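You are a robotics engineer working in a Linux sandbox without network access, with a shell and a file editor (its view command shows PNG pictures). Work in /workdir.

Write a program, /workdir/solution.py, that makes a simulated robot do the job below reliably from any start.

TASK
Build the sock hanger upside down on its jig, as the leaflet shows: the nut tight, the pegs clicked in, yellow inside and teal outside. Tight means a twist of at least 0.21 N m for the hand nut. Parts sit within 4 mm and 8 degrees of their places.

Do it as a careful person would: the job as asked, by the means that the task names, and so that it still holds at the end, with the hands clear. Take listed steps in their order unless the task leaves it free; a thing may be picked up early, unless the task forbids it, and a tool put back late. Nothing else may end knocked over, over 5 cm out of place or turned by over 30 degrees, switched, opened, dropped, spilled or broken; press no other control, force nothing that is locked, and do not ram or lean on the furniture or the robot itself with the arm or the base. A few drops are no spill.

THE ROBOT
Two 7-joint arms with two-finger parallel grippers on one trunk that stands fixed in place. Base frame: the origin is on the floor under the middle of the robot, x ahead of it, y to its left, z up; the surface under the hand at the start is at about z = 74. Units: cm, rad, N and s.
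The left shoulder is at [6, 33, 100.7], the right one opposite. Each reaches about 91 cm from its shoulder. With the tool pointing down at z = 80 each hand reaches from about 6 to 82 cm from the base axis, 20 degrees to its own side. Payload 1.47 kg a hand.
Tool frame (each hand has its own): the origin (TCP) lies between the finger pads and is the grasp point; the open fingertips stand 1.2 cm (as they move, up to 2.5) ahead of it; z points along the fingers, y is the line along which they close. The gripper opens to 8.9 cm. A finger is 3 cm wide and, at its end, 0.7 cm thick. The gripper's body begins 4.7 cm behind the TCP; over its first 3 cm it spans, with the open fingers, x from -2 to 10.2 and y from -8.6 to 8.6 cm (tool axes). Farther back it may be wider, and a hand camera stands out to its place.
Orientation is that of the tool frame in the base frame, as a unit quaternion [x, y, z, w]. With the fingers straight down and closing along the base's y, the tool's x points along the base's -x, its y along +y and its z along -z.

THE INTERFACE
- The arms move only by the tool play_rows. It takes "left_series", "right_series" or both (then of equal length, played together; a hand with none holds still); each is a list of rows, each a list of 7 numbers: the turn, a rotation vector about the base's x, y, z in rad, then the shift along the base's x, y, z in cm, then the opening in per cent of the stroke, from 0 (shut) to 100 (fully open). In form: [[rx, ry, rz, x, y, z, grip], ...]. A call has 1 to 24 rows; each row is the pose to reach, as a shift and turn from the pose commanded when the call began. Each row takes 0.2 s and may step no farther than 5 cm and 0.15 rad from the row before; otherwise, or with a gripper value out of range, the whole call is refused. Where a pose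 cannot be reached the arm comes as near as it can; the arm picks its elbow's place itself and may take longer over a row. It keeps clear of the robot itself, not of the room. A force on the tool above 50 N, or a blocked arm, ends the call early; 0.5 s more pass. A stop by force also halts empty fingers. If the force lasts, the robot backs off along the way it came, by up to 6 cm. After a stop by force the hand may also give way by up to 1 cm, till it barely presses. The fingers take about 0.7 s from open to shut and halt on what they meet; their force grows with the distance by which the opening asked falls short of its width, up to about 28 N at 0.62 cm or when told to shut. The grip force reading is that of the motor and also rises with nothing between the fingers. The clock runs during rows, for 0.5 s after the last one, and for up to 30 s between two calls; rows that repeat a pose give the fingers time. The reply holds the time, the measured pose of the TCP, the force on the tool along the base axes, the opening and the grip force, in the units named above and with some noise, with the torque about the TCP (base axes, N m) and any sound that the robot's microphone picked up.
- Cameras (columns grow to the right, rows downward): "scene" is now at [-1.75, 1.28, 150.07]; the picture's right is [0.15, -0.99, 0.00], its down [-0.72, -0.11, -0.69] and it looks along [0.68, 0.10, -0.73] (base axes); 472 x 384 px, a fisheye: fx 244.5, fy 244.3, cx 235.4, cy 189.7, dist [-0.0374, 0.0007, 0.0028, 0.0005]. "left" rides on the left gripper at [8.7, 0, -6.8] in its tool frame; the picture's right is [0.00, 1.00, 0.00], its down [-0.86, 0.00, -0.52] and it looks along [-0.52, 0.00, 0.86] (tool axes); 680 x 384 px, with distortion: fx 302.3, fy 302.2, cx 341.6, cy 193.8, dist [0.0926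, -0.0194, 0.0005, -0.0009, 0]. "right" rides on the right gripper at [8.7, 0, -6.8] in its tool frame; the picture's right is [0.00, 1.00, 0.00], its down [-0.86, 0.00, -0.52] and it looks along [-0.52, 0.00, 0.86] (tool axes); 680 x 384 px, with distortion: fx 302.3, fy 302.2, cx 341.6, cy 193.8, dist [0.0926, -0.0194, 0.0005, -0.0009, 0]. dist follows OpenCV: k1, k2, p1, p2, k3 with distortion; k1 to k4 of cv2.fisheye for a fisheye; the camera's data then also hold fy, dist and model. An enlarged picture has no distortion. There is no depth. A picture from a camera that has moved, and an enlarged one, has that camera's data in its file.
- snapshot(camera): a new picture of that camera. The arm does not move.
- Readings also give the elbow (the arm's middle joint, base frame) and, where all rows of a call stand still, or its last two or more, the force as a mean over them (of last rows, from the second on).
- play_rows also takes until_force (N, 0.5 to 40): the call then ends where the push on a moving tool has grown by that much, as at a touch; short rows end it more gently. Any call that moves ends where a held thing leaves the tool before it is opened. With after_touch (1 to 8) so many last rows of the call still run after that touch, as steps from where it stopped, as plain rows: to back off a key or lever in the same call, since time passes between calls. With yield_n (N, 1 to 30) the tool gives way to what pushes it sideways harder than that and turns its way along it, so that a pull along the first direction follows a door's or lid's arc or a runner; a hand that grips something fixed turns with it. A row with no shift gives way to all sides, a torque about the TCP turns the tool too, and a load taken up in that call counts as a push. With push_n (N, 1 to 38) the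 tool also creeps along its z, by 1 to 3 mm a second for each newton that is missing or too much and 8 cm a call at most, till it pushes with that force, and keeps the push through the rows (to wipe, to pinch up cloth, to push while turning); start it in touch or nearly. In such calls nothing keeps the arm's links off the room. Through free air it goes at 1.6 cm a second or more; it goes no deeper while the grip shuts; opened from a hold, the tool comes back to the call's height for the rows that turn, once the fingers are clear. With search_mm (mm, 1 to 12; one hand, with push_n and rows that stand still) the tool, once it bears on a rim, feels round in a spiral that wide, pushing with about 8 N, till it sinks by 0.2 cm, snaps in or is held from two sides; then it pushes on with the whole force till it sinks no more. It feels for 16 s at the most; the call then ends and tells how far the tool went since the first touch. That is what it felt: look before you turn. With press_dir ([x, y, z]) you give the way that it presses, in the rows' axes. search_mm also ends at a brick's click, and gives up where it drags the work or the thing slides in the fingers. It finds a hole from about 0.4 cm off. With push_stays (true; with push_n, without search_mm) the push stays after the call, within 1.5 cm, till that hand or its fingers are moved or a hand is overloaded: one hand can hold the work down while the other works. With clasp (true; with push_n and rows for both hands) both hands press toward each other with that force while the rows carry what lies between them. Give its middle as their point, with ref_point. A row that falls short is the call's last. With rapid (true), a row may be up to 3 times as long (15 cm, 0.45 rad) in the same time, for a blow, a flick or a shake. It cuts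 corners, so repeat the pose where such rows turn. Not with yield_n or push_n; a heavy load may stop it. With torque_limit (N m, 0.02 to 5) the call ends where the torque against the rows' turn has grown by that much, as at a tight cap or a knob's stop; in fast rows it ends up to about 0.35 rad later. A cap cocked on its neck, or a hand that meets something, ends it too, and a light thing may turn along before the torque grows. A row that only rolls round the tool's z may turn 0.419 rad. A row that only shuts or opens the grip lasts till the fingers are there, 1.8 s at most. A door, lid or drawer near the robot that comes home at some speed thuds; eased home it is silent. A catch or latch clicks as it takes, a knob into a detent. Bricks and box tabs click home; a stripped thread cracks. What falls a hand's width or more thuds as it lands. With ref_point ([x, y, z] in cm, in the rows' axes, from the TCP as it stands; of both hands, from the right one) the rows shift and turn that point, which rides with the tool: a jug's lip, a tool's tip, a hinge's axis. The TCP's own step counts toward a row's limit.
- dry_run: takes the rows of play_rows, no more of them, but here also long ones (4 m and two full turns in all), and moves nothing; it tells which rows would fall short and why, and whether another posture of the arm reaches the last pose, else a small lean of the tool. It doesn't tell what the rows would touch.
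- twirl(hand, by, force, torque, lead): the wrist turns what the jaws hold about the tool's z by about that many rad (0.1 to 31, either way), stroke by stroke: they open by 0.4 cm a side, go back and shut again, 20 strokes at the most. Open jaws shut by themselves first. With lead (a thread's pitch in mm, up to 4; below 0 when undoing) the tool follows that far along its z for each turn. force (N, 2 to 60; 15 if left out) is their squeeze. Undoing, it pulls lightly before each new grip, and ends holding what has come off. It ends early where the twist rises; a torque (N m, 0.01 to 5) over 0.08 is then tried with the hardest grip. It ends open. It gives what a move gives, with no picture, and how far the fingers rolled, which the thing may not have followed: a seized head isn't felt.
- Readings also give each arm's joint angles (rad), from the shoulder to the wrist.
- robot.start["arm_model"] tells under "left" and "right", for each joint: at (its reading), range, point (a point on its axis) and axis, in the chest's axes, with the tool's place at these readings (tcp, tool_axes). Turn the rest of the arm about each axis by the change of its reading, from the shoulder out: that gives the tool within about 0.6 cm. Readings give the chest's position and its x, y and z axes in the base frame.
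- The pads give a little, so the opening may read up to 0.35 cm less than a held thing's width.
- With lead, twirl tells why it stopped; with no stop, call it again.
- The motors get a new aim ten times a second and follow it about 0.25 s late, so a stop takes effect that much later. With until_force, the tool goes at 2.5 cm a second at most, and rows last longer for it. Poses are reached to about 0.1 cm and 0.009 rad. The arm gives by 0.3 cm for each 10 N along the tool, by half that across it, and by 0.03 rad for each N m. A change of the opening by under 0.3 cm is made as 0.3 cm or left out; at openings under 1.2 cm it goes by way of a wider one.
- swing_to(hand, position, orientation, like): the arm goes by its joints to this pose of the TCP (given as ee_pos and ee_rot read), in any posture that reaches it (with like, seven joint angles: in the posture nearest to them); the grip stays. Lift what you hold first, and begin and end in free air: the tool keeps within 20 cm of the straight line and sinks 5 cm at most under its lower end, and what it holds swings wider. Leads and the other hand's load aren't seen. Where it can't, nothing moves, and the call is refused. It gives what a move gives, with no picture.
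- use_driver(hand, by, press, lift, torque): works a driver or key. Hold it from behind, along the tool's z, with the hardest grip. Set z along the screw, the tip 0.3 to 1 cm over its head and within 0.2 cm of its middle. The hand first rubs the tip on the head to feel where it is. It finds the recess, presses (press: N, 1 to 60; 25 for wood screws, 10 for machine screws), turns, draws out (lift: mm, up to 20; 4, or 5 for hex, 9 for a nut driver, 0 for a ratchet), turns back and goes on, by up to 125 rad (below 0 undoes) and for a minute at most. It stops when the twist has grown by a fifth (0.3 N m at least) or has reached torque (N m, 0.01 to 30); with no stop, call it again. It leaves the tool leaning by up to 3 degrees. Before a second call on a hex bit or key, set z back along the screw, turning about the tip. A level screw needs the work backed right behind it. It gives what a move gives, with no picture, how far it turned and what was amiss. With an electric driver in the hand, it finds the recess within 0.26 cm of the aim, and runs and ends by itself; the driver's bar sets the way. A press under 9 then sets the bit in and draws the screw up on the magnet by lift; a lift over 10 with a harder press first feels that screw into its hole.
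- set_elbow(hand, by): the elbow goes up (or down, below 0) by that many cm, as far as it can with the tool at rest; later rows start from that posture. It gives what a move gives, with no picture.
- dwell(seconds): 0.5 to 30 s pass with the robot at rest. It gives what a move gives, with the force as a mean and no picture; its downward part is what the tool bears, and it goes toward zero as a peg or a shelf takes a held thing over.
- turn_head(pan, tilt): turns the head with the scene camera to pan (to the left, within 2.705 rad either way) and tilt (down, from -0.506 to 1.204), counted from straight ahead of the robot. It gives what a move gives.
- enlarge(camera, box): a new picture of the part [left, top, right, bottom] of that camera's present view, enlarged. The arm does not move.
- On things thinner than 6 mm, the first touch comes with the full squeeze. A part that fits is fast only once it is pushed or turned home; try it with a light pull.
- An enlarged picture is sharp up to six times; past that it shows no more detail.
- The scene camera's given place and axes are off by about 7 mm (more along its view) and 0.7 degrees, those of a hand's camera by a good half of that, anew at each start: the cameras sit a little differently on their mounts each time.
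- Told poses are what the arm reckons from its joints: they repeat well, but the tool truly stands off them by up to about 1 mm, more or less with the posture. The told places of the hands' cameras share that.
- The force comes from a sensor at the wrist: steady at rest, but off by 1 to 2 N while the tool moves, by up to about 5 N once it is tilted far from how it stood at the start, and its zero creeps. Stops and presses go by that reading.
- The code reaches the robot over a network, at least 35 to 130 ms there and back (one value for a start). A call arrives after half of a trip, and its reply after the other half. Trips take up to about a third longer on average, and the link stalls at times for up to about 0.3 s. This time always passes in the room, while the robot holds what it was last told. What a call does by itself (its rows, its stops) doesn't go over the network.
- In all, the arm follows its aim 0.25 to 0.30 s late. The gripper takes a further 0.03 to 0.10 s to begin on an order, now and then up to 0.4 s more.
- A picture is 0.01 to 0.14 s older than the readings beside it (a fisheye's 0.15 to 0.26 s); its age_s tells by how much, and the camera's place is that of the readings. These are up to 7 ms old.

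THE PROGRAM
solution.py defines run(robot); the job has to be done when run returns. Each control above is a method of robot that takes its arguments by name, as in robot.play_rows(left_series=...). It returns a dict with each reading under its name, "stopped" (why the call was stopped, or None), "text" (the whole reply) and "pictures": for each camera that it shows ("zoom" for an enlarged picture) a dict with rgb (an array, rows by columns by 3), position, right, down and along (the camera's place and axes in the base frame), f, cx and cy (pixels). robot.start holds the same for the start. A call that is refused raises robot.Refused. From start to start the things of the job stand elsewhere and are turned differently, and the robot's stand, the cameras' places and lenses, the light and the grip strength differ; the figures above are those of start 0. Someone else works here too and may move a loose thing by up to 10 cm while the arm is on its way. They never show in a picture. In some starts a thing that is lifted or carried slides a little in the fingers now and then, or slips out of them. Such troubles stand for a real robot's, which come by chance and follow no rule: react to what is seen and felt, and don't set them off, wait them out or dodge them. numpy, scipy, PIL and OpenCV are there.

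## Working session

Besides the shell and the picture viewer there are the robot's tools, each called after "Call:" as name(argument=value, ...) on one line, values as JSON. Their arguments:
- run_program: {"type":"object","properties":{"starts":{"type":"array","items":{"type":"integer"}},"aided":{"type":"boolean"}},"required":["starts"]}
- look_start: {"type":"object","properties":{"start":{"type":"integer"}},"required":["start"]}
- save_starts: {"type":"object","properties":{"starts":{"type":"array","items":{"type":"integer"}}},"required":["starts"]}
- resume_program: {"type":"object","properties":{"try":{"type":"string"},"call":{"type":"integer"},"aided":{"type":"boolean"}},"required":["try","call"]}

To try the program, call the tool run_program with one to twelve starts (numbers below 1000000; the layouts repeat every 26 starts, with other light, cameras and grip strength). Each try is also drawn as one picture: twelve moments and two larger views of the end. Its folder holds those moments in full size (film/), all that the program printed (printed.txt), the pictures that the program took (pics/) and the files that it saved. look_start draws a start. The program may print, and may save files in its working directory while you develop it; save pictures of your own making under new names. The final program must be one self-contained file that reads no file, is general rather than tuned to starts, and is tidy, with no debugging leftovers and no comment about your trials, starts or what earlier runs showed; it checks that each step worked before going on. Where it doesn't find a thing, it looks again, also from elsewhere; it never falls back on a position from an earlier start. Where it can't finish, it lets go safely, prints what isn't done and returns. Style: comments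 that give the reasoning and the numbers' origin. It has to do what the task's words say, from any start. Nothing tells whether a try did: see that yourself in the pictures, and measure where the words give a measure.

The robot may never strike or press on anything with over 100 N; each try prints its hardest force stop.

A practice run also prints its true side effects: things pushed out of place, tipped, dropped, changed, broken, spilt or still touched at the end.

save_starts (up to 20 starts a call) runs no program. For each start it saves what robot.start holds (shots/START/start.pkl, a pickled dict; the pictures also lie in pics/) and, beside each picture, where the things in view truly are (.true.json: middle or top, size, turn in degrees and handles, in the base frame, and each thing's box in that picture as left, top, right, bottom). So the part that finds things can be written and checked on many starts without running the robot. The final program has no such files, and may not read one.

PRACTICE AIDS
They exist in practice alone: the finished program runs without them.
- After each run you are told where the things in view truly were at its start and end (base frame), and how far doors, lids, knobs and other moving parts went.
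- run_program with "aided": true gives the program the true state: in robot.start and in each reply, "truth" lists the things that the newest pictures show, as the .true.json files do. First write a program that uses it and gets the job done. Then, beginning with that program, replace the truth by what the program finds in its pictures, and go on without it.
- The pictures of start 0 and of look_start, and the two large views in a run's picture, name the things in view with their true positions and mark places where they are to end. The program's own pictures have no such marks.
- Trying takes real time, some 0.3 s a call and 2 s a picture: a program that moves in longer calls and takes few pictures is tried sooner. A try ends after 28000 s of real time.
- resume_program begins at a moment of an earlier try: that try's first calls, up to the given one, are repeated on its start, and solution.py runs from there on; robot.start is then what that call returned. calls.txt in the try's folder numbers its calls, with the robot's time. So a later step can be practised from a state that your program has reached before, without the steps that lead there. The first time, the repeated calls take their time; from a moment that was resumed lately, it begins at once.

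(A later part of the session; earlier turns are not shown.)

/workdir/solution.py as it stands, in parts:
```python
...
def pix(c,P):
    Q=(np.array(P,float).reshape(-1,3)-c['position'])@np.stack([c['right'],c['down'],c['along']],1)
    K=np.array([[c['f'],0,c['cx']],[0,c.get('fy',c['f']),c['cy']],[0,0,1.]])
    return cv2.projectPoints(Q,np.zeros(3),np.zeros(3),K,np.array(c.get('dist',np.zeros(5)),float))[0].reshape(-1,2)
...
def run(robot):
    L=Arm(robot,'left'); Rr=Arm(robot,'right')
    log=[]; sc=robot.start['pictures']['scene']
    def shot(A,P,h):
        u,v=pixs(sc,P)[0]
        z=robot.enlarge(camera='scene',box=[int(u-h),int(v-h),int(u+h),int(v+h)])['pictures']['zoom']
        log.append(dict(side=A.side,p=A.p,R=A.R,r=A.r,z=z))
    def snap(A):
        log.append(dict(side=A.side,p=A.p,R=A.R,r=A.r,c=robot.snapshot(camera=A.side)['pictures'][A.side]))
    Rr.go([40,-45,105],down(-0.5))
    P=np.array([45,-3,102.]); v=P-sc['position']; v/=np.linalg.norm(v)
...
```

View /workdir/my/m.png

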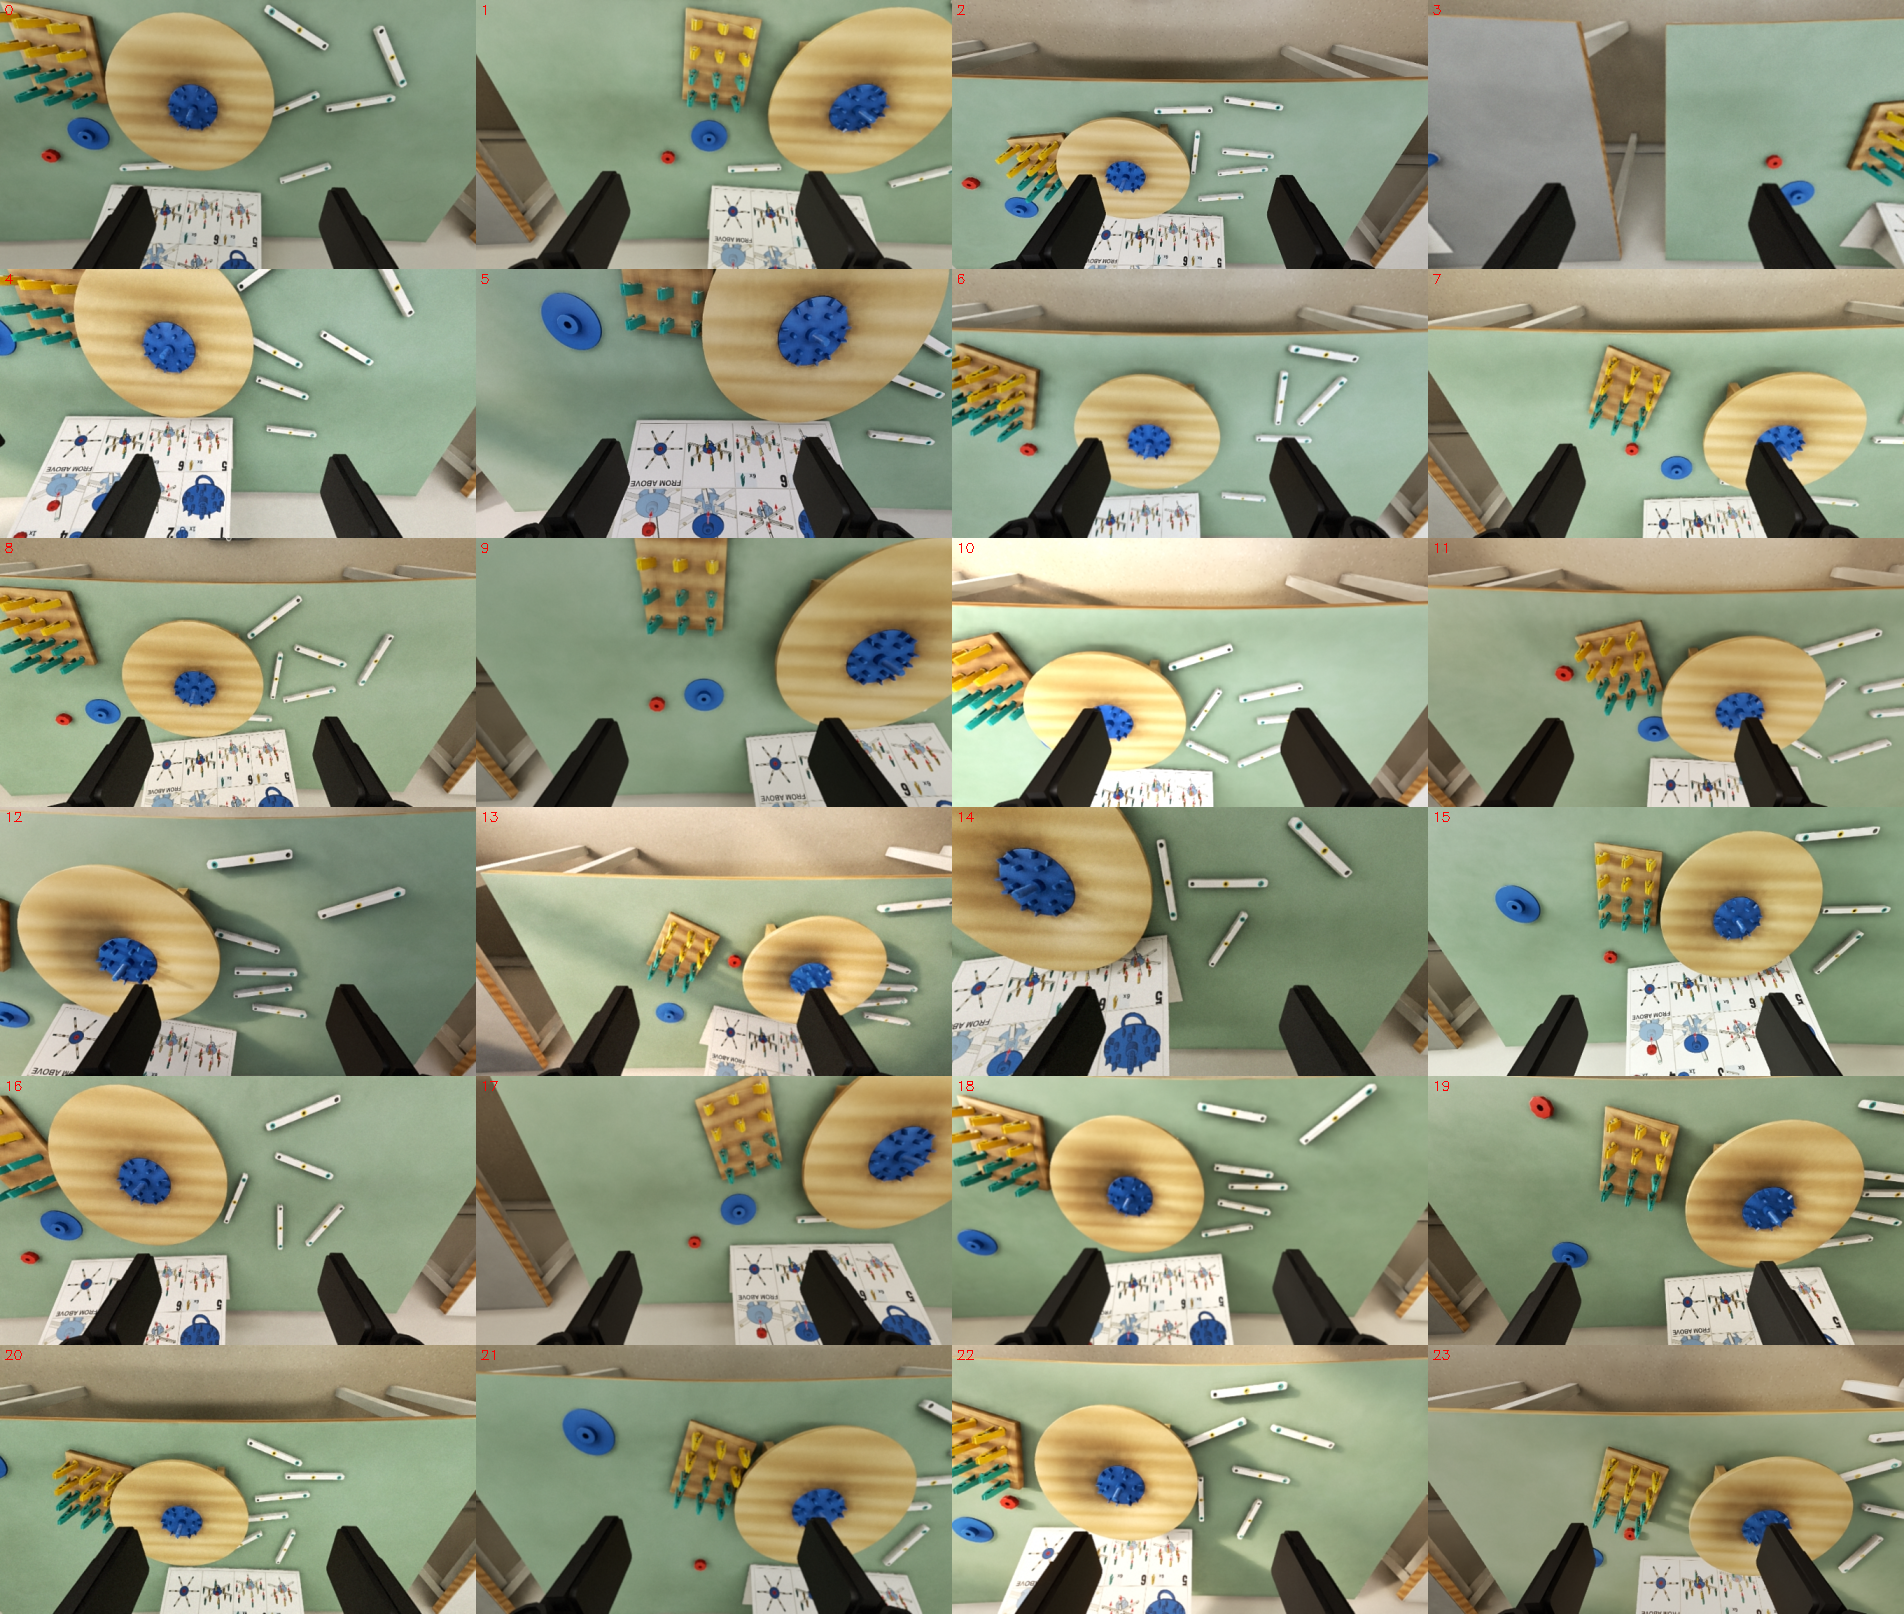

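```bash
mkdir -p /workdir/src; cd /workdir/src; cat > a_head.py <<'E'
"""Builds the sock hanger upside down on its jig: six arms, the locking disc, the hand nut, the yellow and the teal pegs.

Lengths are cm, angles rad, forces N; poses are 4x4 matrices in the base frame unless a name says otherwise.
The hanger's arms are called bars here, to tell them from the robot's arms.
"""
import itertools

import cv2
import numpy as np
from scipy.ndimage import gaussian_filter1d, map_coordinates
from scipy.spatial.transform import Rotation

# ---------------------------------------------------------------- sizes of the kit, measured in its pictures and by touch
TABLE = 74.0
JIG_TOP, JIG_RADIUS, JIG_THICK = 81.6, 15.5, 1.3
HUB_RADIUS = 4.66                                    # of the jig's opening, which the hub's plate fills
PIN_CIRCLE, PIN_HEIGHT = 2.7, 1.25
RIB_END, RIB_HEIGHT = 4.6, 1.0
STUD_HEIGHT = 4.65
# A bar's frame: origin on its upper face over the pin's hole, x toward the sockets.
BAR_FROM, BAR_TO, BAR_WIDTH, BAR_HEIGHT = -0.65, 13.05, 1.2, 1.4
SOCKET = {'yellow': 5.8, 'teal': 11.8}
PIN_HOLE_RADIUS, SOCKET_RADIUS, RING_RADIUS = 0.385, 0.3, 0.52
# The disc's and the nut's frames: origin in the middle of the upper face.
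DISC_RADIUS, DISC_PLATE, DISC_HEIGHT, BOSS_RADIUS, DISC_BORE = 4.4, 0.4, 1.6, 1.5, 0.55
NUT_RADIUS, NUT_HEIGHT, NUT_BORE = 1.62, 1.4, 0.52
# A peg's frame: origin at the stem's tip, z up the peg, x across its two levers.
PEG_HEIGHT, PEG_THICK, PEG_WIDTH = 7.3, 1.2, 1.8
PEG_IN_RACK = TABLE + 0.7
RACK_PITCH, RACK_SIZE = (4.5, 4.2), (12.8, 15.8, 1.5)
# The leaflet's frame: origin in the middle of its front foot, x toward its back.
LEAFLET_WIDTH, LEAFLET_HEIGHT, LEAFLET_SETBACK, LEAFLET_DEPTH = 42.0, 26.6, 14.1, 19.0

# ---------------------------------------------------------------- the robot, from its description and its arm model
STROKE = 8.9
UPPER_ARM, FOREARM, WRIST_OFFSET, WRIST_TO_TCP = 29.77, 35.12, 7.6, 24.68
FINGERS_DOWN = np.diag([-1.0, 1.0, -1.0, 1.0])
CAMERA_MOUNT = np.array([[0, -0.8559, -0.5171, 8.7], [1, 0, 0, 0], [0, -0.5171, 0.8559, -6.84], [0, 0, 0, 1]])
UP = np.array([0.0, 0.0, 1.0])


class Trouble(Exception):
    """A step did not work out; the caller tidies up, looks again and tries anew."""


# ---------------------------------------------------------------- poses
def shift(x=0.0, y=0.0, z=0.0):
    pose = np.eye(4)
    pose[:3, 3] = x, y, z
    return pose


def turn(x=0.0, y=0.0, z=0.0):
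    pose = np.eye(4)
    pose[:3, :3] = Rotation.from_rotvec([x, y, z]).as_matrix()
    return pose


def nudge(six):
    """A small change of pose: a shift, then a turn."""
    return shift(*six[:3]) @ turn(*six[3:6])


def inverse(pose):
    return np.linalg.inv(pose)


def carry(pose, points):
    """Points given in a pose's frame, in the frame that the pose is given in; takes stacks of poses too."""
    return np.asarray(points, float) @ np.swapaxes(pose[..., :3, :3], -1, -2) + pose[..., None, :3, 3]


def unit(vectors):
    return vectors / np.maximum(np.linalg.norm(vectors, axis=-1, keepdims=True), 1e-9)


def heading(pose):
    return np.arctan2(pose[1, 0], pose[0, 0])


def turn_between(start, end):
    return Rotation.from_matrix(end[:3, :3] @ start[:3, :3].T).as_rotvec()


def distance(a, b):
    return float(np.linalg.norm(a[:3, 3] - b[:3, 3]))


def spokes(count):
    angles = np.arange(count) * 2 * np.pi / count
    return np.stack([np.cos(angles), np.sin(angles), np.zeros(count)], 1)


def grid(*axes):
    return np.array(list(itertools.product(*axes)), float)


def line(start, end, spacing=1.0):
    start, end = np.asarray(start, float), np.asarray(end, float)
    return np.linspace(start, end, int(np.ceil(np.linalg.norm(end - start) / spacing)) + 1)


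E
cat > b_view.py <<'E'
# ---------------------------------------------------------------- pictures
class View:
    """A picture and the camera that took it; a hand's picture also keeps the tool's pose."""

    def __init__(self, picture, tool=None, mount=None):
        self.rgb = np.asarray(picture['rgb'], np.float32)
        self.focal = np.array([picture['f'], picture.get('fy', picture['f'])], float)
        self.centre = np.array([picture['cx'], picture['cy']], float)
        self.fisheye = picture.get('model') == 'fisheye'
        self.dist = np.array(picture.get('dist', np.zeros(5)), float)
        self.pose = np.eye(4)
        self.pose[:3, :3] = Rotation.from_matrix(np.column_stack([picture[k] for k in ('right', 'down', 'along')])).as_matrix()
        self.pose[:3, 3] = picture['position']
        self.tool = None
        if tool is not None:
            # The camera's axes are told to more digits than the tool's, and they ride with it.
            self.tool = self.pose @ inverse(CAMERA_MOUNT)
            self.tool[:3, 3] = tool[:3, 3]
            self.pose = self.tool @ mount

    @property
    def eye(self):
        return self.pose[:3, 3]

    def project(self, points, camera=None):
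        """Pixels of points; far outside the picture for what lies behind or beside the lens."""
        camera = self.pose if camera is None else camera
        local = (np.asarray(points, float) - camera[:3, 3]) @ camera[:3, :3]
        flat = local[..., :2] / np.maximum(local[..., 2:], 1e-3)
        square = np.maximum((flat ** 2).sum(-1, keepdims=True), 1e-12)
        if self.fisheye:
            angle = np.arctan(np.sqrt(square))
            bent = flat * angle * np.polyval([*self.dist[::-1], 1.0], angle ** 2) / np.sqrt(square)
        else:
            k1, k2, p1, p2, k3 = self.dist
            square = np.minimum(square, 3.0)         # the lens polynomial folds back beyond the picture's corners
            x, y = flat[..., :1], flat[..., 1:]
            bent = flat * (1 + k1 * square + k2 * square ** 2 + k3 * square ** 3) + np.concatenate(
                [2 * p1 * x * y + p2 * (square + 2 * x * x), p1 * (square + 2 * y * y) + 2 * p2 * x * y], -1)
        return np.where(local[..., 2:] > 0.1, bent * self.focal + self.centre, -1e4)

    def inside(self, pixels, border=1.0):
        height, width = self.rgb.shape[:2]
        return ((pixels >= border) & (pixels <= [width - 1 - border, height - 1 - border])).all(-1)

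    @staticmethod
    def sample(channel, pixels):
        return map_coordinates(channel, [pixels[..., 1], pixels[..., 0]], order=1, mode='constant')

    def read(self, channel, points):
        return self.sample(channel, self.project(points))

    def plan(self, middle, half, cell):
        """The picture laid out on the level plane through middle: colours, and the points that they belong to."""
        steps = np.arange(-half, half + cell / 2, cell)
        points = np.asarray(middle, float) + np.stack(np.meshgrid(steps, steps, [0.0], indexing='ij'), -1)[:, :, 0]
        return cv2.remap(self.rgb, self.project(points).astype(np.float32), None, cv2.INTER_LINEAR), points


class Edge:
    """Sample points on an edge of a part; going outward over it, the given mix of red, green and blue rises."""

    def __init__(self, points, along, outward, mix):
        self.points = np.asarray(points, float)
        self.along = np.broadcast_to(along, self.points.shape)
        self.outward = np.broadcast_to(outward, self.points.shape)
        self.mix = np.asarray(mix, np.float32)

    @classmethod
    def circle(cls, centre, radius, mix, count=48):
        rays = spokes(count)
        return cls(np.asarray(centre) + radius * rays, np.cross(UP, rays), rays, mix)

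    @classmethod
    def straight(cls, start, end, outward, mix, spacing=0.2):
        return cls(line(start, end, spacing), unit(np.subtract(end, start, dtype=float)), outward, mix)

    def only(self, keep):
        return Edge(self.points[keep], self.along[keep], self.outward[keep], self.mix)

    def find(self, view, pose, span, least=12.0):
        """Searches across the edge, span cm either way, for a step of at least so many grey levels.

        Gives the model points that have one, the pixels where it is, the normals there, and cm per pixel.
        """
        points = carry(pose, self.points)
        pixels = view.project(points)
        along = unit(view.project(carry(pose, self.points + 0.02 * self.along)) - pixels)
        normals = along[:, ::-1] * [1, -1]
        outward = view.project(carry(pose, self.points + 0.02 * self.outward)) - pixels
        normals = normals * np.sign((outward * normals).sum(1))[:, None]
        scale = np.linalg.norm(points - view.eye, axis=1) / view.focal[0]
        reach = max(3.0, span / np.median(scale)) if len(scale) else 3.0
        steps = np.arange(-reach - 2, reach + 2.01, 0.5)
        track = pixels[:, None] + normals[:, None] * steps[:, None]
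        profile = view.sample(view.rgb @ self.mix, np.clip(track, 0, np.array(view.rgb.shape[1::-1]) - 1))
        slope = 8 * gaussian_filter1d(profile, 2.0, axis=1, order=1)          # about the height of a sharp step
        best = slope.argmax(1)
        rows, peak = np.arange(len(best)), np.clip(best, 1, len(steps) - 2)
        before, top, after = slope[rows, peak - 1], slope[rows, peak], slope[rows, peak + 1]
        offset = steps[peak] + 0.25 * (before - after) / np.minimum(before - 2 * top + after, -1e-6)
        found = pixels + normals * offset[:, None]
        good = view.inside(pixels, 2) & view.inside(found, 2) & (top > least) & (abs(offset) < reach + 1)
        return self.points[good], found[good], normals[good], scale[good]


def solve(misses, spread, noise):
    """Robust Gauss-Newton from zero. spread is each unknown's prior; misses much larger than noise count for little."""
    values, count = np.zeros(len(spread)), len(spread)
    for _ in range(6):
        miss = misses(values)
        slopes = np.column_stack([(misses(values + 1e-4 * np.eye(count)[k]) - miss) / 1e-4 for k in range(count)])
        weights = 1 / (noise ** 2 + miss ** 2) / 6    # neighbouring samples share their errors, so six count as one
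        prior = np.diag(1 / np.square(spread))
        values -= np.linalg.solve(slopes.T @ (slopes * weights[:, None]) + prior, slopes.T @ (weights * miss) + prior @ values)
    return values


def fit(views, edges, pose, spread, spans, in_tool=False):
    """Moves a part's pose, within about spread in its own frame, till its edges lie on those in the pictures.

    edges(view, pose) lists what that view can show. With in_tool the pose is in the tool's frame.
    Gives the pose and the share of the samples in view that lie on a step.
    """
    first, share = pose, 0.0
    for span in spans:
        seen, wanted = [], 0
        for view in views:
            frame = view.tool if in_tool else np.eye(4)
            for edge in edges(view, frame @ pose):
                seen.append((view, frame, *edge.find(view, frame @ pose, span)))
                wanted += view.inside(view.project(carry(frame @ pose, edge.points)), 2).sum()
        if sum(len(item[2]) for item in seen) < 12:
            return pose, 0.0
        done = inverse(first) @ pose
        done = np.r_[done[:3, 3], Rotation.from_matrix(done[:3, :3]).as_rotvec()]

        def misses(six):
            moved = first @ nudge(six)
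            return np.concatenate([((view.project(carry(frame @ moved, points)) - found) * normals).sum(1) * scale
                                   for view, frame, points, found, normals, scale in seen])

        pose = first @ nudge(solve(misses, np.maximum(spread, 1e-5), span / 4, done))
        final = inverse(first) @ pose
        share = (abs(misses(np.r_[final[:3, 3], Rotation.from_matrix(final[:3, :3]).as_rotvec()])) < span / 2).sum() / max(wanted, 1)
    return pose, share


E
python3 - <<'E'
import re
s=open('/workdir/src/b_view.py').read()
s=s.replace('''def solve(misses, spread, noise):
    """Robust Gauss-Newton from zero. spread is each unknown's prior; misses much larger than noise count for little."""
    values, count = np.zeros(len(spread)), len(spread)
''','''def solve(misses, values, spread, noise):
    """Robust Gauss-Newton. spread is each unknown's prior about zero; misses much larger than noise count for little."""
    values, count = np.array(values, float), len(spread)
''')
a=s.index("    first, share = pose, 0.0")
s=s[:a]+'''    six, share = np.zeros(6), 0.0
    for span in spans:
        seen, wanted = [], 0
        for view in views:
            start = view.tool @ pose if in_tool else pose
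            for edge in edges(view, start @ nudge(six)):
                seen.append((view, start, *edge.find(view, start @ nudge(six), span)))
                wanted += view.inside(view.project(carry(start @ nudge(six), edge.points)), 2).sum()
        if sum(len(item[2]) for item in seen) < 12:
            return pose, 0.0

        def misses(values):
            change = nudge(values)
            return np.concatenate([((view.project(carry(start @ change, points)) - found) * normals).sum(1) * scale
                                   for view, start, points, found, normals, scale in seen])

        six = solve(misses, six, np.maximum(spread, 1e-5), span / 4)
        share = (abs(misses(six)) < span / 2).sum() / max(wanted, 1)
    return pose @ nudge(six), share


'''
open('/workdir/src/b_view.py','w').write(s)
E
cat > c_hand.py <<'E'
# ---------------------------------------------------------------- what the hand must keep clear of
class Box:
    def __init__(self, pose, low, high):
        self.pose = pose @ shift(*np.add(low, high) / 2)
        self.half = np.subtract(high, low) / 2
        self.middle, self.size = self.pose[:3, 3], np.linalg.norm(self.half)

    def gap(self, points):
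        over = abs((points - self.middle) @ self.pose[:3, :3]) - self.half
        return np.linalg.norm(np.maximum(over, 0), axis=-1) + np.minimum(over.max(-1), 0)


class Drum:
    """An upright cylinder."""

    def __init__(self, centre, radius, low, high):
        self.middle, self.half = np.array([centre[0], centre[1], (low + high) / 2]), np.array([radius, (high - low) / 2])
        self.size = np.linalg.norm(self.half)

    def gap(self, points):
        local = points - self.middle
        over = np.stack([np.hypot(local[..., 0], local[..., 1]), abs(local[..., 2])], -1) - self.half
        return np.linalg.norm(np.maximum(over, 0), axis=-1) + np.minimum(over.max(-1), 0)


def clearance(points, solids):
    """For each point, the gap to the nearest solid, or to the table, which fingertips may come 0.15 cm nearer to."""
    gap = np.minimum(points[..., 2] - TABLE + 0.15, 5.0)
    for solid in solids:
        near = ((points - solid.middle) ** 2).sum(-1) < (solid.size + 5.0) ** 2
        gap[near] = np.minimum(gap[near], solid.gap(points[near]))
    return gap


def tip_ahead(opening):
    """How far the fingertips stand ahead of the TCP: they swing on links 5.47 cm long, farthest out at 1.8 cm open."""
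    return 2.52 - 5.47 + np.sqrt(5.47 ** 2 - (opening / 2 - 0.9) ** 2)


def hand_points(opening):
    """Points on the hand's skin in the tool frame, from its side views, and the gap that each has to keep."""
    side, tip = opening / 2, tip_ahead(opening)
    knuckle, elbow = (side + 1.75, tip - 4.6), (5.3 + 0.38 * opening, -4.1 - 0.035 * opening ** 2)
    finger = np.vstack([grid(np.linspace(-1.5, 1.5, 5), [side + 0.1, side + 0.78], [tip, tip - 1, tip - 2.5, tip - 4]),
                        grid([-0.9, 0, 0.9], [side + 1.35], [tip - 1, tip - 2.2, tip - 3.4])])
    link = np.vstack([line((x, *start), (x, *end)) for x in (-0.9, 0.9)
                      for start, end in ((knuckle, elbow), (elbow, (5.1, -9.0)))])
    body = [grid([-half, 0, half] if z > -5 else [-half, half], np.linspace(-5.15, 5.15, 8), [z])
            for z, half in ((-4.7, 2.1), (-6.2, 2.3), (-8, 2.6), (-10, 2.9), (-12.5, 3.3), (-15.5, 3.75))]
    body += [grid([-1.5, 0, 1.5], [-5.15, 5.15], [-6.2, -8, -10, -12.5, -15.5]),
             grid([-5.5, -4.3], [-1.6, 0, 1.6], [-8, -10, -12])]                       # the box on the hand's back
    body += [line((start[0], y, start[1]), (end[0], y, end[1]), 1.3) for y in (-1.3, 0, 1.3)
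             for start, end in (((7.3, -7.4), (9.5, -6.2)), ((9.5, -6.2), (11, -8.8)), ((3.6, -11.5), (7.3, -8.8)))]  # camera
    body += [radius * spokes(12) + [0, 0, z] for radius, z in ((5.4, -17), (6, -21), (7, -25), (7, -30))]   # wrist
    parts = [finger, finger * [1, -1, 1], link, link * [1, -1, 1], np.vstack(body)]
    return np.vstack(parts), np.concatenate([np.full(len(part), gap) for part, gap in zip(parts, (0.22, 0.22, 0.35, 0.35, 0.45))])


def room_for(poses, opening, solids):
    """For each tool pose, by how much the hand keeps more than its gaps."""
    points, gaps = hand_points(opening)
    return (clearance(carry(poses, points), solids) - gaps).min(-1)


# ---------------------------------------------------------------- a hand
class Hand:
    def __init__(self, robot, side):
        self.robot, self.side = robot, side
        self.sign = 1 if side == 'left' else -1
        self.shoulder = np.add(robot.start['chest position'], robot.start['arm_model'][side]['point'][1])
        self.mount, self.calibrated = CAMERA_MOUNT, False
        self.load = np.zeros((0, 3))                 # points of what it holds, in the tool frame
        self.note(robot.start)
        self.opening = self.width                    # as asked for; width is as read

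    def note(self, reply):
        self.reply = reply
        self.pose = shift(*reply[self.side + '_ee_pos'])
        self.pose[:3, :3] = Rotation.from_quat(reply[self.side + '_ee_rot']).as_matrix()
        self.width = reply[self.side + '_grip_width']
        self.joints = np.array(reply[self.side + '_joint angles'])
        self.force = np.array(reply.get(self.side + '_mean force', reply[self.side + '_contact_force']), float)
        return reply

    # ---- reach
    def slack(self, poses):
        """For each tool pose, the cm that the arm has to spare with its elbow up; below zero it is out of reach.

        The last joint cannot turn the camera past the forearm, so a wedge round that direction counts as out of reach.
        The elbow leans outward, which moves the wedge by about 0.4 rad.
        """
        axis = poses[..., :3, 2]
        back = self.shoulder - (poses[..., :3, 3] - WRIST_TO_TCP * axis)
        along = (back * axis).sum(-1)
        across = back - along[..., None] * axis
        span = np.hypot(np.linalg.norm(across, axis=-1) - WRIST_OFFSET, along)
        spin = np.arctan2((np.cross(poses[..., :3, 0], unit(across)) * axis).sum(-1), (poses[..., :3, 0] * unit(across)).sum(-1))
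        wedge = abs((spin + 0.4 * self.sign + np.pi) % (2 * np.pi) - np.pi) - 0.55
        return np.minimum(np.minimum(UPPER_ARM + FOREARM - span, span - 15.0), 30 * wedge)

    def coordinates(self, pose):
        """Range, bearing and height from the shoulder, the tool's lean, and its spin counted so as to keep off the wedge."""
        x, y = pose[:2, 3] - self.shoulder[:2]
        bearing = np.arctan2(y, x)
        normal = np.cross(-UP, pose[:3, 2])
        lean = unit(normal) * np.arccos(np.clip(-pose[2, 2], -1, 1))
        spin = heading(turn(*-lean) @ pose @ FINGERS_DOWN) - bearing
        return np.array([np.hypot(x, y), bearing, pose[2, 3], *lean[:2], (spin + 0.4 * self.sign) % (2 * np.pi) - 0.4 * self.sign])

    def pose_at(self, coordinates):
        reach, bearing, z, lean_x, lean_y, spin = coordinates
        place = shift(*(self.shoulder[:2] + reach * np.array([np.cos(bearing), np.sin(bearing)])), z)
        return place @ turn(lean_x, lean_y) @ turn(z=spin + bearing) @ FINGERS_DOWN

    # ---- moves
    def rows(self, poses):
        return [[*map(float, turn_between(self.pose, pose)), *map(float, pose[:3, 3] - self.pose[:3, 3]),
                 float(np.clip(100 * self.opening / STROKE, 0, 100))] for pose in poses]

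    def play(self, poses, **options):
        """Plays poses as rows, twenty to a call so that no call turns by half a turn; ends at the first stop."""
        for first in range(0, len(poses), 20):
            self.note(self.robot.play_rows(**{self.side + '_series': self.rows(poses[first:first + 20])}, **options))
            if self.reply['stopped']:
                break
        return self.reply['stopped']

    def move(self, goal, step=2.0, rest=0, **options):
        """Goes in a straight line, step cm to a row."""
        twist, way = turn_between(self.pose, goal), goal[:3, 3] - self.pose[:3, 3]
        count = int(max(1, np.ceil(np.linalg.norm(way) / step), np.ceil(np.linalg.norm(twist) / 0.12)))
        poses = []
        for part in np.arange(1, count + 1) / count:
            poses.append(turn(*twist * part) @ self.pose)
            poses[-1][:3, 3] = self.pose[:3, 3] + way * part
        return self.play(poses + [goal] * rest, **options)

    def grip(self, opening):
        self.opening = opening
        return self.play([self.pose] * 2)

    def route(self, goal, solids):
        """The lowest way to a pose that the arm reaches and that keeps 1.5 cm more than the hand's gaps, else the best."""
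        start, end = self.coordinates(self.pose), self.coordinates(goal)
        points, gaps = hand_points(max(self.opening, self.width))
        points, gaps = np.vstack([points, self.load]), np.r_[gaps, np.zeros(len(self.load))]
        best = (-np.inf, None)
        for rise, draw in sorted(grid([0, 3, 6, 10, 14, 19, 25], [0, 3, 7, 12, 18]).tolist(), key=sum):
            corners = [start, start.copy(), end.copy(), end]
            for corner in corners[1:3]:
                corner[0] = min(corner[0], max(start[0], end[0], 55.0) - draw)
                corner[2] = max(corner[2], min(start[2], end[2]) + rise)
            poses = []
            for a, b in zip(corners, corners[1:]):
                length = np.hypot(np.hypot(b[0] - a[0], max(a[0], b[0]) * (b[1] - a[1])), b[2] - a[2])
                angle = np.linalg.norm([b[3] - a[3], b[4] - a[4], b[5] - a[5] + b[1] - a[1]])
                count = int(np.ceil(max(length / 4.0, angle / 0.125) - 0.01))
                poses += [self.pose_at(a + (b - a) * k / (2 * count)) for k in range(1, 2 * count + 1)]
            poses = np.array([self.pose] + poses)
            room, slack = (clearance(carry(poses, points), solids) - gaps).min(1), self.slack(poses)
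            # Near its two ends the way need only be as free as those are.
            ends = [np.linalg.norm(poses[:, :3, 3] - poses[k, :3, 3], axis=1) for k in (0, -1)]
            need = np.minimum(1.5, np.minimum(room[0] + 0.1 * ends[0], room[-1] + 0.1 * ends[1]) - 0.05)
            merit = min((room - need).min(), slack.min() - min(0.5, slack[0], slack[-1]) + 0.1)
            if merit >= 0:
                return list(poses[2::2])
            if (room >= np.minimum(need, 0.2)).all() and merit > best[0]:
                best = merit, list(poses[2::2])
        if best[0] < -1.5:
            raise Trouble('no free way')
        return best[1]

    def travel(self, goal, solids):
        stopped = self.play(self.route(goal, solids))
        if not stopped and (distance(self.pose, goal) > 0.3 or np.linalg.norm(turn_between(self.pose, goal)) > 0.03):
            stopped = self.move(goal)
        if stopped or distance(self.pose, goal) > 0.6:
            raise Trouble(stopped or 'out of reach')

    # ---- pictures
    def look(self):
        return View(self.robot.snapshot(camera=self.side)['pictures'][self.side], self.pose, self.mount)

    def zoom(self, points):
        """An enlarged picture of these points; past six times it would show no more."""
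        lens = View(self.robot.start['pictures'][self.side])
        pixels = lens.project(points, self.pose @ self.mount)
        size = np.array(lens.rgb.shape[1::-1])
        low, high = np.clip(pixels.min(0), 0, size), np.clip(pixels.max(0), 0, size)
        half = np.maximum((high - low) / 2, size / 12)
        middle = np.clip((low + high) / 2, half, size - half)
        box = [int(value) for value in np.r_[middle - half, middle + half]]
        return View(self.robot.enlarge(camera=self.side, box=box)['pictures']['zoom'], self.pose, self.mount)


E
cd ..; cat > build.sh <<'E'
#!/bin/bash
# usage: build.sh [extra dev file ...]
cd /workdir; cat src/[a-m]_*.py "$@" > solution.py; cat src/[a-m]_*.py > lib.py; python3 -m py_compile solution.py
E
chmod +x build.sh
cat > rec.py <<'E'


import pickle as _pk, traceback as _tb, time as _tm
class Rec:
    def __init__(s,robot): s._r=robot; s.start=robot.start; s.Refused=robot.Refused; s.log=[('start',{},robot.start)]
    def __getattr__(s,name):
        f=getattr(s._r,name)
        def g(**k):
            r=f(**k); s.log.append((name,k,r)); return r
        return g
_run=run
def run(robot):
    robot=Rec(robot)
    try: _run(robot)
    except Exception: print(_tb.format_exc())
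    finally: _pk.dump(robot.log,open('log.pkl','wb'))
E
cat > ex1.py <<'E'
def brief(h):
    r=h.reply
    print('  ',r['t'],h.pose[:3,3].round(3),'F',h.force,'w',h.width,'stop',r['stopped'],[ (k,v) for k,v in r.items() if not k.startswith(('left_','right_','chest','head','left joints','right joints')) and k not in('text','t','stopped','pictures','truth')])
def run(robot):
    L,R=Hand(robot,'left'),Hand(robot,'right')
    H=np.array([51,-0.93,81.6]); S=[Drum(H,15.5,74,81.6)]
    R.travel(shift(35,-48,102)@turn(z=-1.5)@FINGERS_DOWN,S)
    L.opening=0
    L.travel(shift(40,40,77.5)@turn(z=1.5)@FINGERS_DOWN,S); brief(L)
    g=L.pose.copy()
    for d in [(0,0,0),(.05,0,0),(.1,0,0),(.15,0,0),(.1,0,0),(.05,0,0),(0,0,0),(0,.03,0),(0,.06,0),(0,.09,0),(0,0,.2),(0,0,0)]:
        old=L.pose.copy(); L.move(shift(*d)@g); print(d,'asked',(g[:3,3]+d-old[:3,3]).round(2),'got',(L.pose[:3,3]-old[:3,3]).round(2),turn_between(g,L.pose).round(4))
    L.move(shift(z=-1.5)@g,step=.1,until_force=2); brief(L); L.note(robot.dwell(seconds=.5)); brief(L)
    L.move(shift(z=-.1)@L.pose,rest=2); brief(L);L.move(shift(z=-.1)@L.pose,rest=2); brief(L)
    L.move(shift(z=3)@g)
    for x,y in ((43,5),(55,7)):
        g=shift(x,y,85)@turn(z=1.5)@FINGERS_DOWN
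        L.travel(shift(z=8)@g,S); L.move(g)
        L.move(shift(z=-1.5)@g,step=.1,until_force=2); brief(L); L.note(robot.dwell(seconds=.5)); brief(L)
        L.move(shift(z=-.1)@L.pose,rest=2); brief(L);L.move(shift(z=-.1)@L.pose,rest=2); brief(L)
        L.move(shift(z=8)@g)
    g=shift(51,-.93,89.6)@turn(z=1.5)@FINGERS_DOWN
    L.travel(shift(z=3)@g,S); L.move(g)
    L.move(shift(z=-1.5)@g,step=.1,until_force=2); brief(L); L.note(robot.dwell(seconds=.5)); brief(L)
    L.move(shift(z=-.1)@L.pose,rest=2); brief(L);L.move(shift(z=-.1)@L.pose,rest=2); brief(L)
    L.move(shift(z=4)@g)
    for h in (L,R):
        h.opening=STROKE
        c=h.coordinates(shift(*H)@shift(z=11)@FINGERS_DOWN)
        for spin in (0.3,2.3,4.3):
            c[5]=spin if h is L else 2*np.pi-spin
            h.travel(h.pose_at(c),S); print(h.joints,h.slack(h.pose)); h.look(); h.zoom(H+5*spokes(8))
        h.travel(shift(35,48*h.sign,102)@turn(z=1.5*h.sign)@FINGERS_DOWN,S); print(h.joints)
E
./build.sh ex1.py rec.py
```

```text
(no output)
```

Call:
run_program(starts=[0])

```text
start 0: the program ran to its end; ended at 94 s after 60 calls; force stops 0; side effects: none; picture: runs/008_start0/film.png
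truly, at the start (base frame, cm): hanger arm middle [38.6, 21.5, 74.7], turned 85.0 degrees; hanger arm middle [47.0, 23.8, 74.7], turned -94.0 degrees; hanger arm middle [70.8, 32.1, 74.7], turned 86.0 degrees; hanger arm middle [52.3, 34.4, 74.7], turned 106.0 degrees; hanger arm middle [63.0, 35.4, 74.7], turned 103.0 degrees; hanger arm middle [58.3, 20.6, 74.7], turned 142.0 degrees; locking disc middle [80.6, -34.9, 74.8], turned 52.0 degrees; hand nut middle [63.2, -19.8, 74.7], turned -114.0 degrees; yellow swivel peg middle [42.6, -17.7, 78.3], turned -110.0 degrees; yellow swivel peg middle [41.0, -21.9, 78.3], turned -110.0 degrees; yellow swivel peg middle [39.5, -26.1, 78.3], turned -110.0 degrees; yellow swivel peg middle [46.5, -19.1, 78.3], turned -110.0 degrees; yellow swivel peg middle [45.0, -23.3, 78.3], turned -110.0 degrees; yellow swivel peg middle [43.4, -27.6, 78.3], turned -110.0 degrees; teal swivel peg middle [50.5, -20.6, 78.3], turned -110.0 degrees; teal swivel peg middle [48.9, -24.8, 78.3], turned -110.0 degrees
truly, at the end (base frame, cm): hanger arm middle [38.6, 21.5, 74.7], turned 85.0 degrees; hanger arm middle [47.0, 23.8, 74.7], turned -94.0 degrees; hanger arm middle [70.8, 32.1, 74.7], turned 86.0 degrees; hanger arm middle [52.3, 34.4, 74.7], turned 106.0 degrees; hanger arm middle [63.0, 35.4, 74.7], turned 103.0 degrees; hanger arm middle [58.3, 20.6, 74.7], turned 142.0 degrees; locking disc middle [80.6, -34.9, 74.8], turned 52.0 degrees; hand nut middle [63.2, -19.8, 74.7], turned -114.0 degrees; yellow swivel peg middle [42.6, -17.7, 78.3], turned -110.0 degrees; yellow swivel peg middle [41.0, -21.9, 78.3], turned -110.0 degrees; yellow swivel peg middle [39.5, -26.1, 78.3], turned -110.0 degrees; yellow swivel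 peg middle [43.4, -27.6, 78.3], turned -110.0 degrees; teal swivel peg middle [50.5, -20.6, 78.3], turned -110.0 degrees; teal swivel peg middle [48.9, -24.8, 78.3], turned -110.0 degrees; teal swivel peg middle [47.4, -29.0, 78.3], turned -110.0 degrees; teal swivel peg middle [54.4, -22.0, 78.3], turned -110.0 degrees
03 76.39] F [-0.11 -0.04  1.71] w 0.0 stop None []
   22.6 [39.96 40.03 76.38] F [-1.11 -0.42  4.17] w 0.0 stop None []
   23.9 [39.96 40.03 76.38] F [-2.66 -0.79  7.8 ] w 0.0 stop None []
   32.6 [42.97  5.   84.04] F [ 0.  -0.4  0.4] w 0.0 stop stopped in row 12 (left hand): the force on the tool changed by as much as was asked; the commanded pose now lies on the row's line, as far along as the tool got [('stopped in row 12 (left hand)', "the force on the tool changed by as much as was asked; the commanded pose now lies on the row's line, as far along as the tool got")]
   33.8 [42.97  5.01 84.04] F [-0.05 -0.39  0.29] w 0.0 stop None []
   35.0 [42.99  4.99 84.04] F [-0.34 -0.19  2.41] w 0.0 stop None []
   36.3 [42.99  4.99 84.03] F [-1.28  0.48  4.85] w 0.0 stop None []
   44.2 [54.92  6.99 83.99] F [ 0.3 -0.4  0.6] w 0.0 stop stopped in row 12 (left hand): the force on the tool changed by as much as was asked; the commanded pose now lies on the row's line, as far along as the tool got [('stopped in row 12 (left hand)', "the force on the tool changed by as much as was asked; the commanded pose now lies on the row's line, as far along as the tool got")]
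   45.3 [54.93  7.   83.99] F [ 0.23 -0.46  0.43] w 0.0 stop None []
   46.6 [54.96  6.99 83.99] F [-0.26 -0.32  2.45] w 0.0 stop None []
   47.9 [54.96  6.99 83.99] F [-1.2   0.08  4.65] w 0.0 stop None []
   55.2 [51.03 -0.94 88.58] F [ 0.  -0.5  0.9] w 0.0 stop stopped in row 13 (left hand): the force on the tool changed by as much as was asked; the commanded pose now lies on the row's line, as far along as the tool got [('stopped in row 13 (left hand)', "the force on the tool changed by as much as was asked; the commanded pose now lies on the row's line, as far along as the tool got")]
   56.4 [51.03 -0.95 88.58] F [ 0.01 -0.53  0.57] w 0.0 stop None []
   57.6 [51.06 -0.97 88.58] F [ 0.33 -0.78  2.  ] w 0.0 stop None []
   58.9 [51.06 -0.97 88.58] F [-0.36 -0.24  4.53] w 0.0 stop None []
[ 0.508  0.351  0.161  1.707 -0.065  1.091 -2.801] 4.364952885839946
[ 0.74   0.349 -0.106  1.71   0.033  1.086 -0.855] 13.391741465405879
[ 0.977  0.367 -0.382  1.714  0.148  1.087  1.058] 13.479662718840366
[ 0.52  -0.768 -0.742  2.34  -0.49   1.438 -1.637]
[ 2.817 -0.628 -1.957  1.73  -0.625  1.22  -2.436] 4.420236417047299
[ 2.89  -0.543 -2.075  1.74  -0.52   1.169 -0.49 ] 14.444078116253657
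[ 2.876 -0.552 -2.061  1.742 -0.529  1.173  1.501] 14.456573594035888
[ 1.051 -1.246 -0.881  2.281 -0.853  1.82  -1.237]
```

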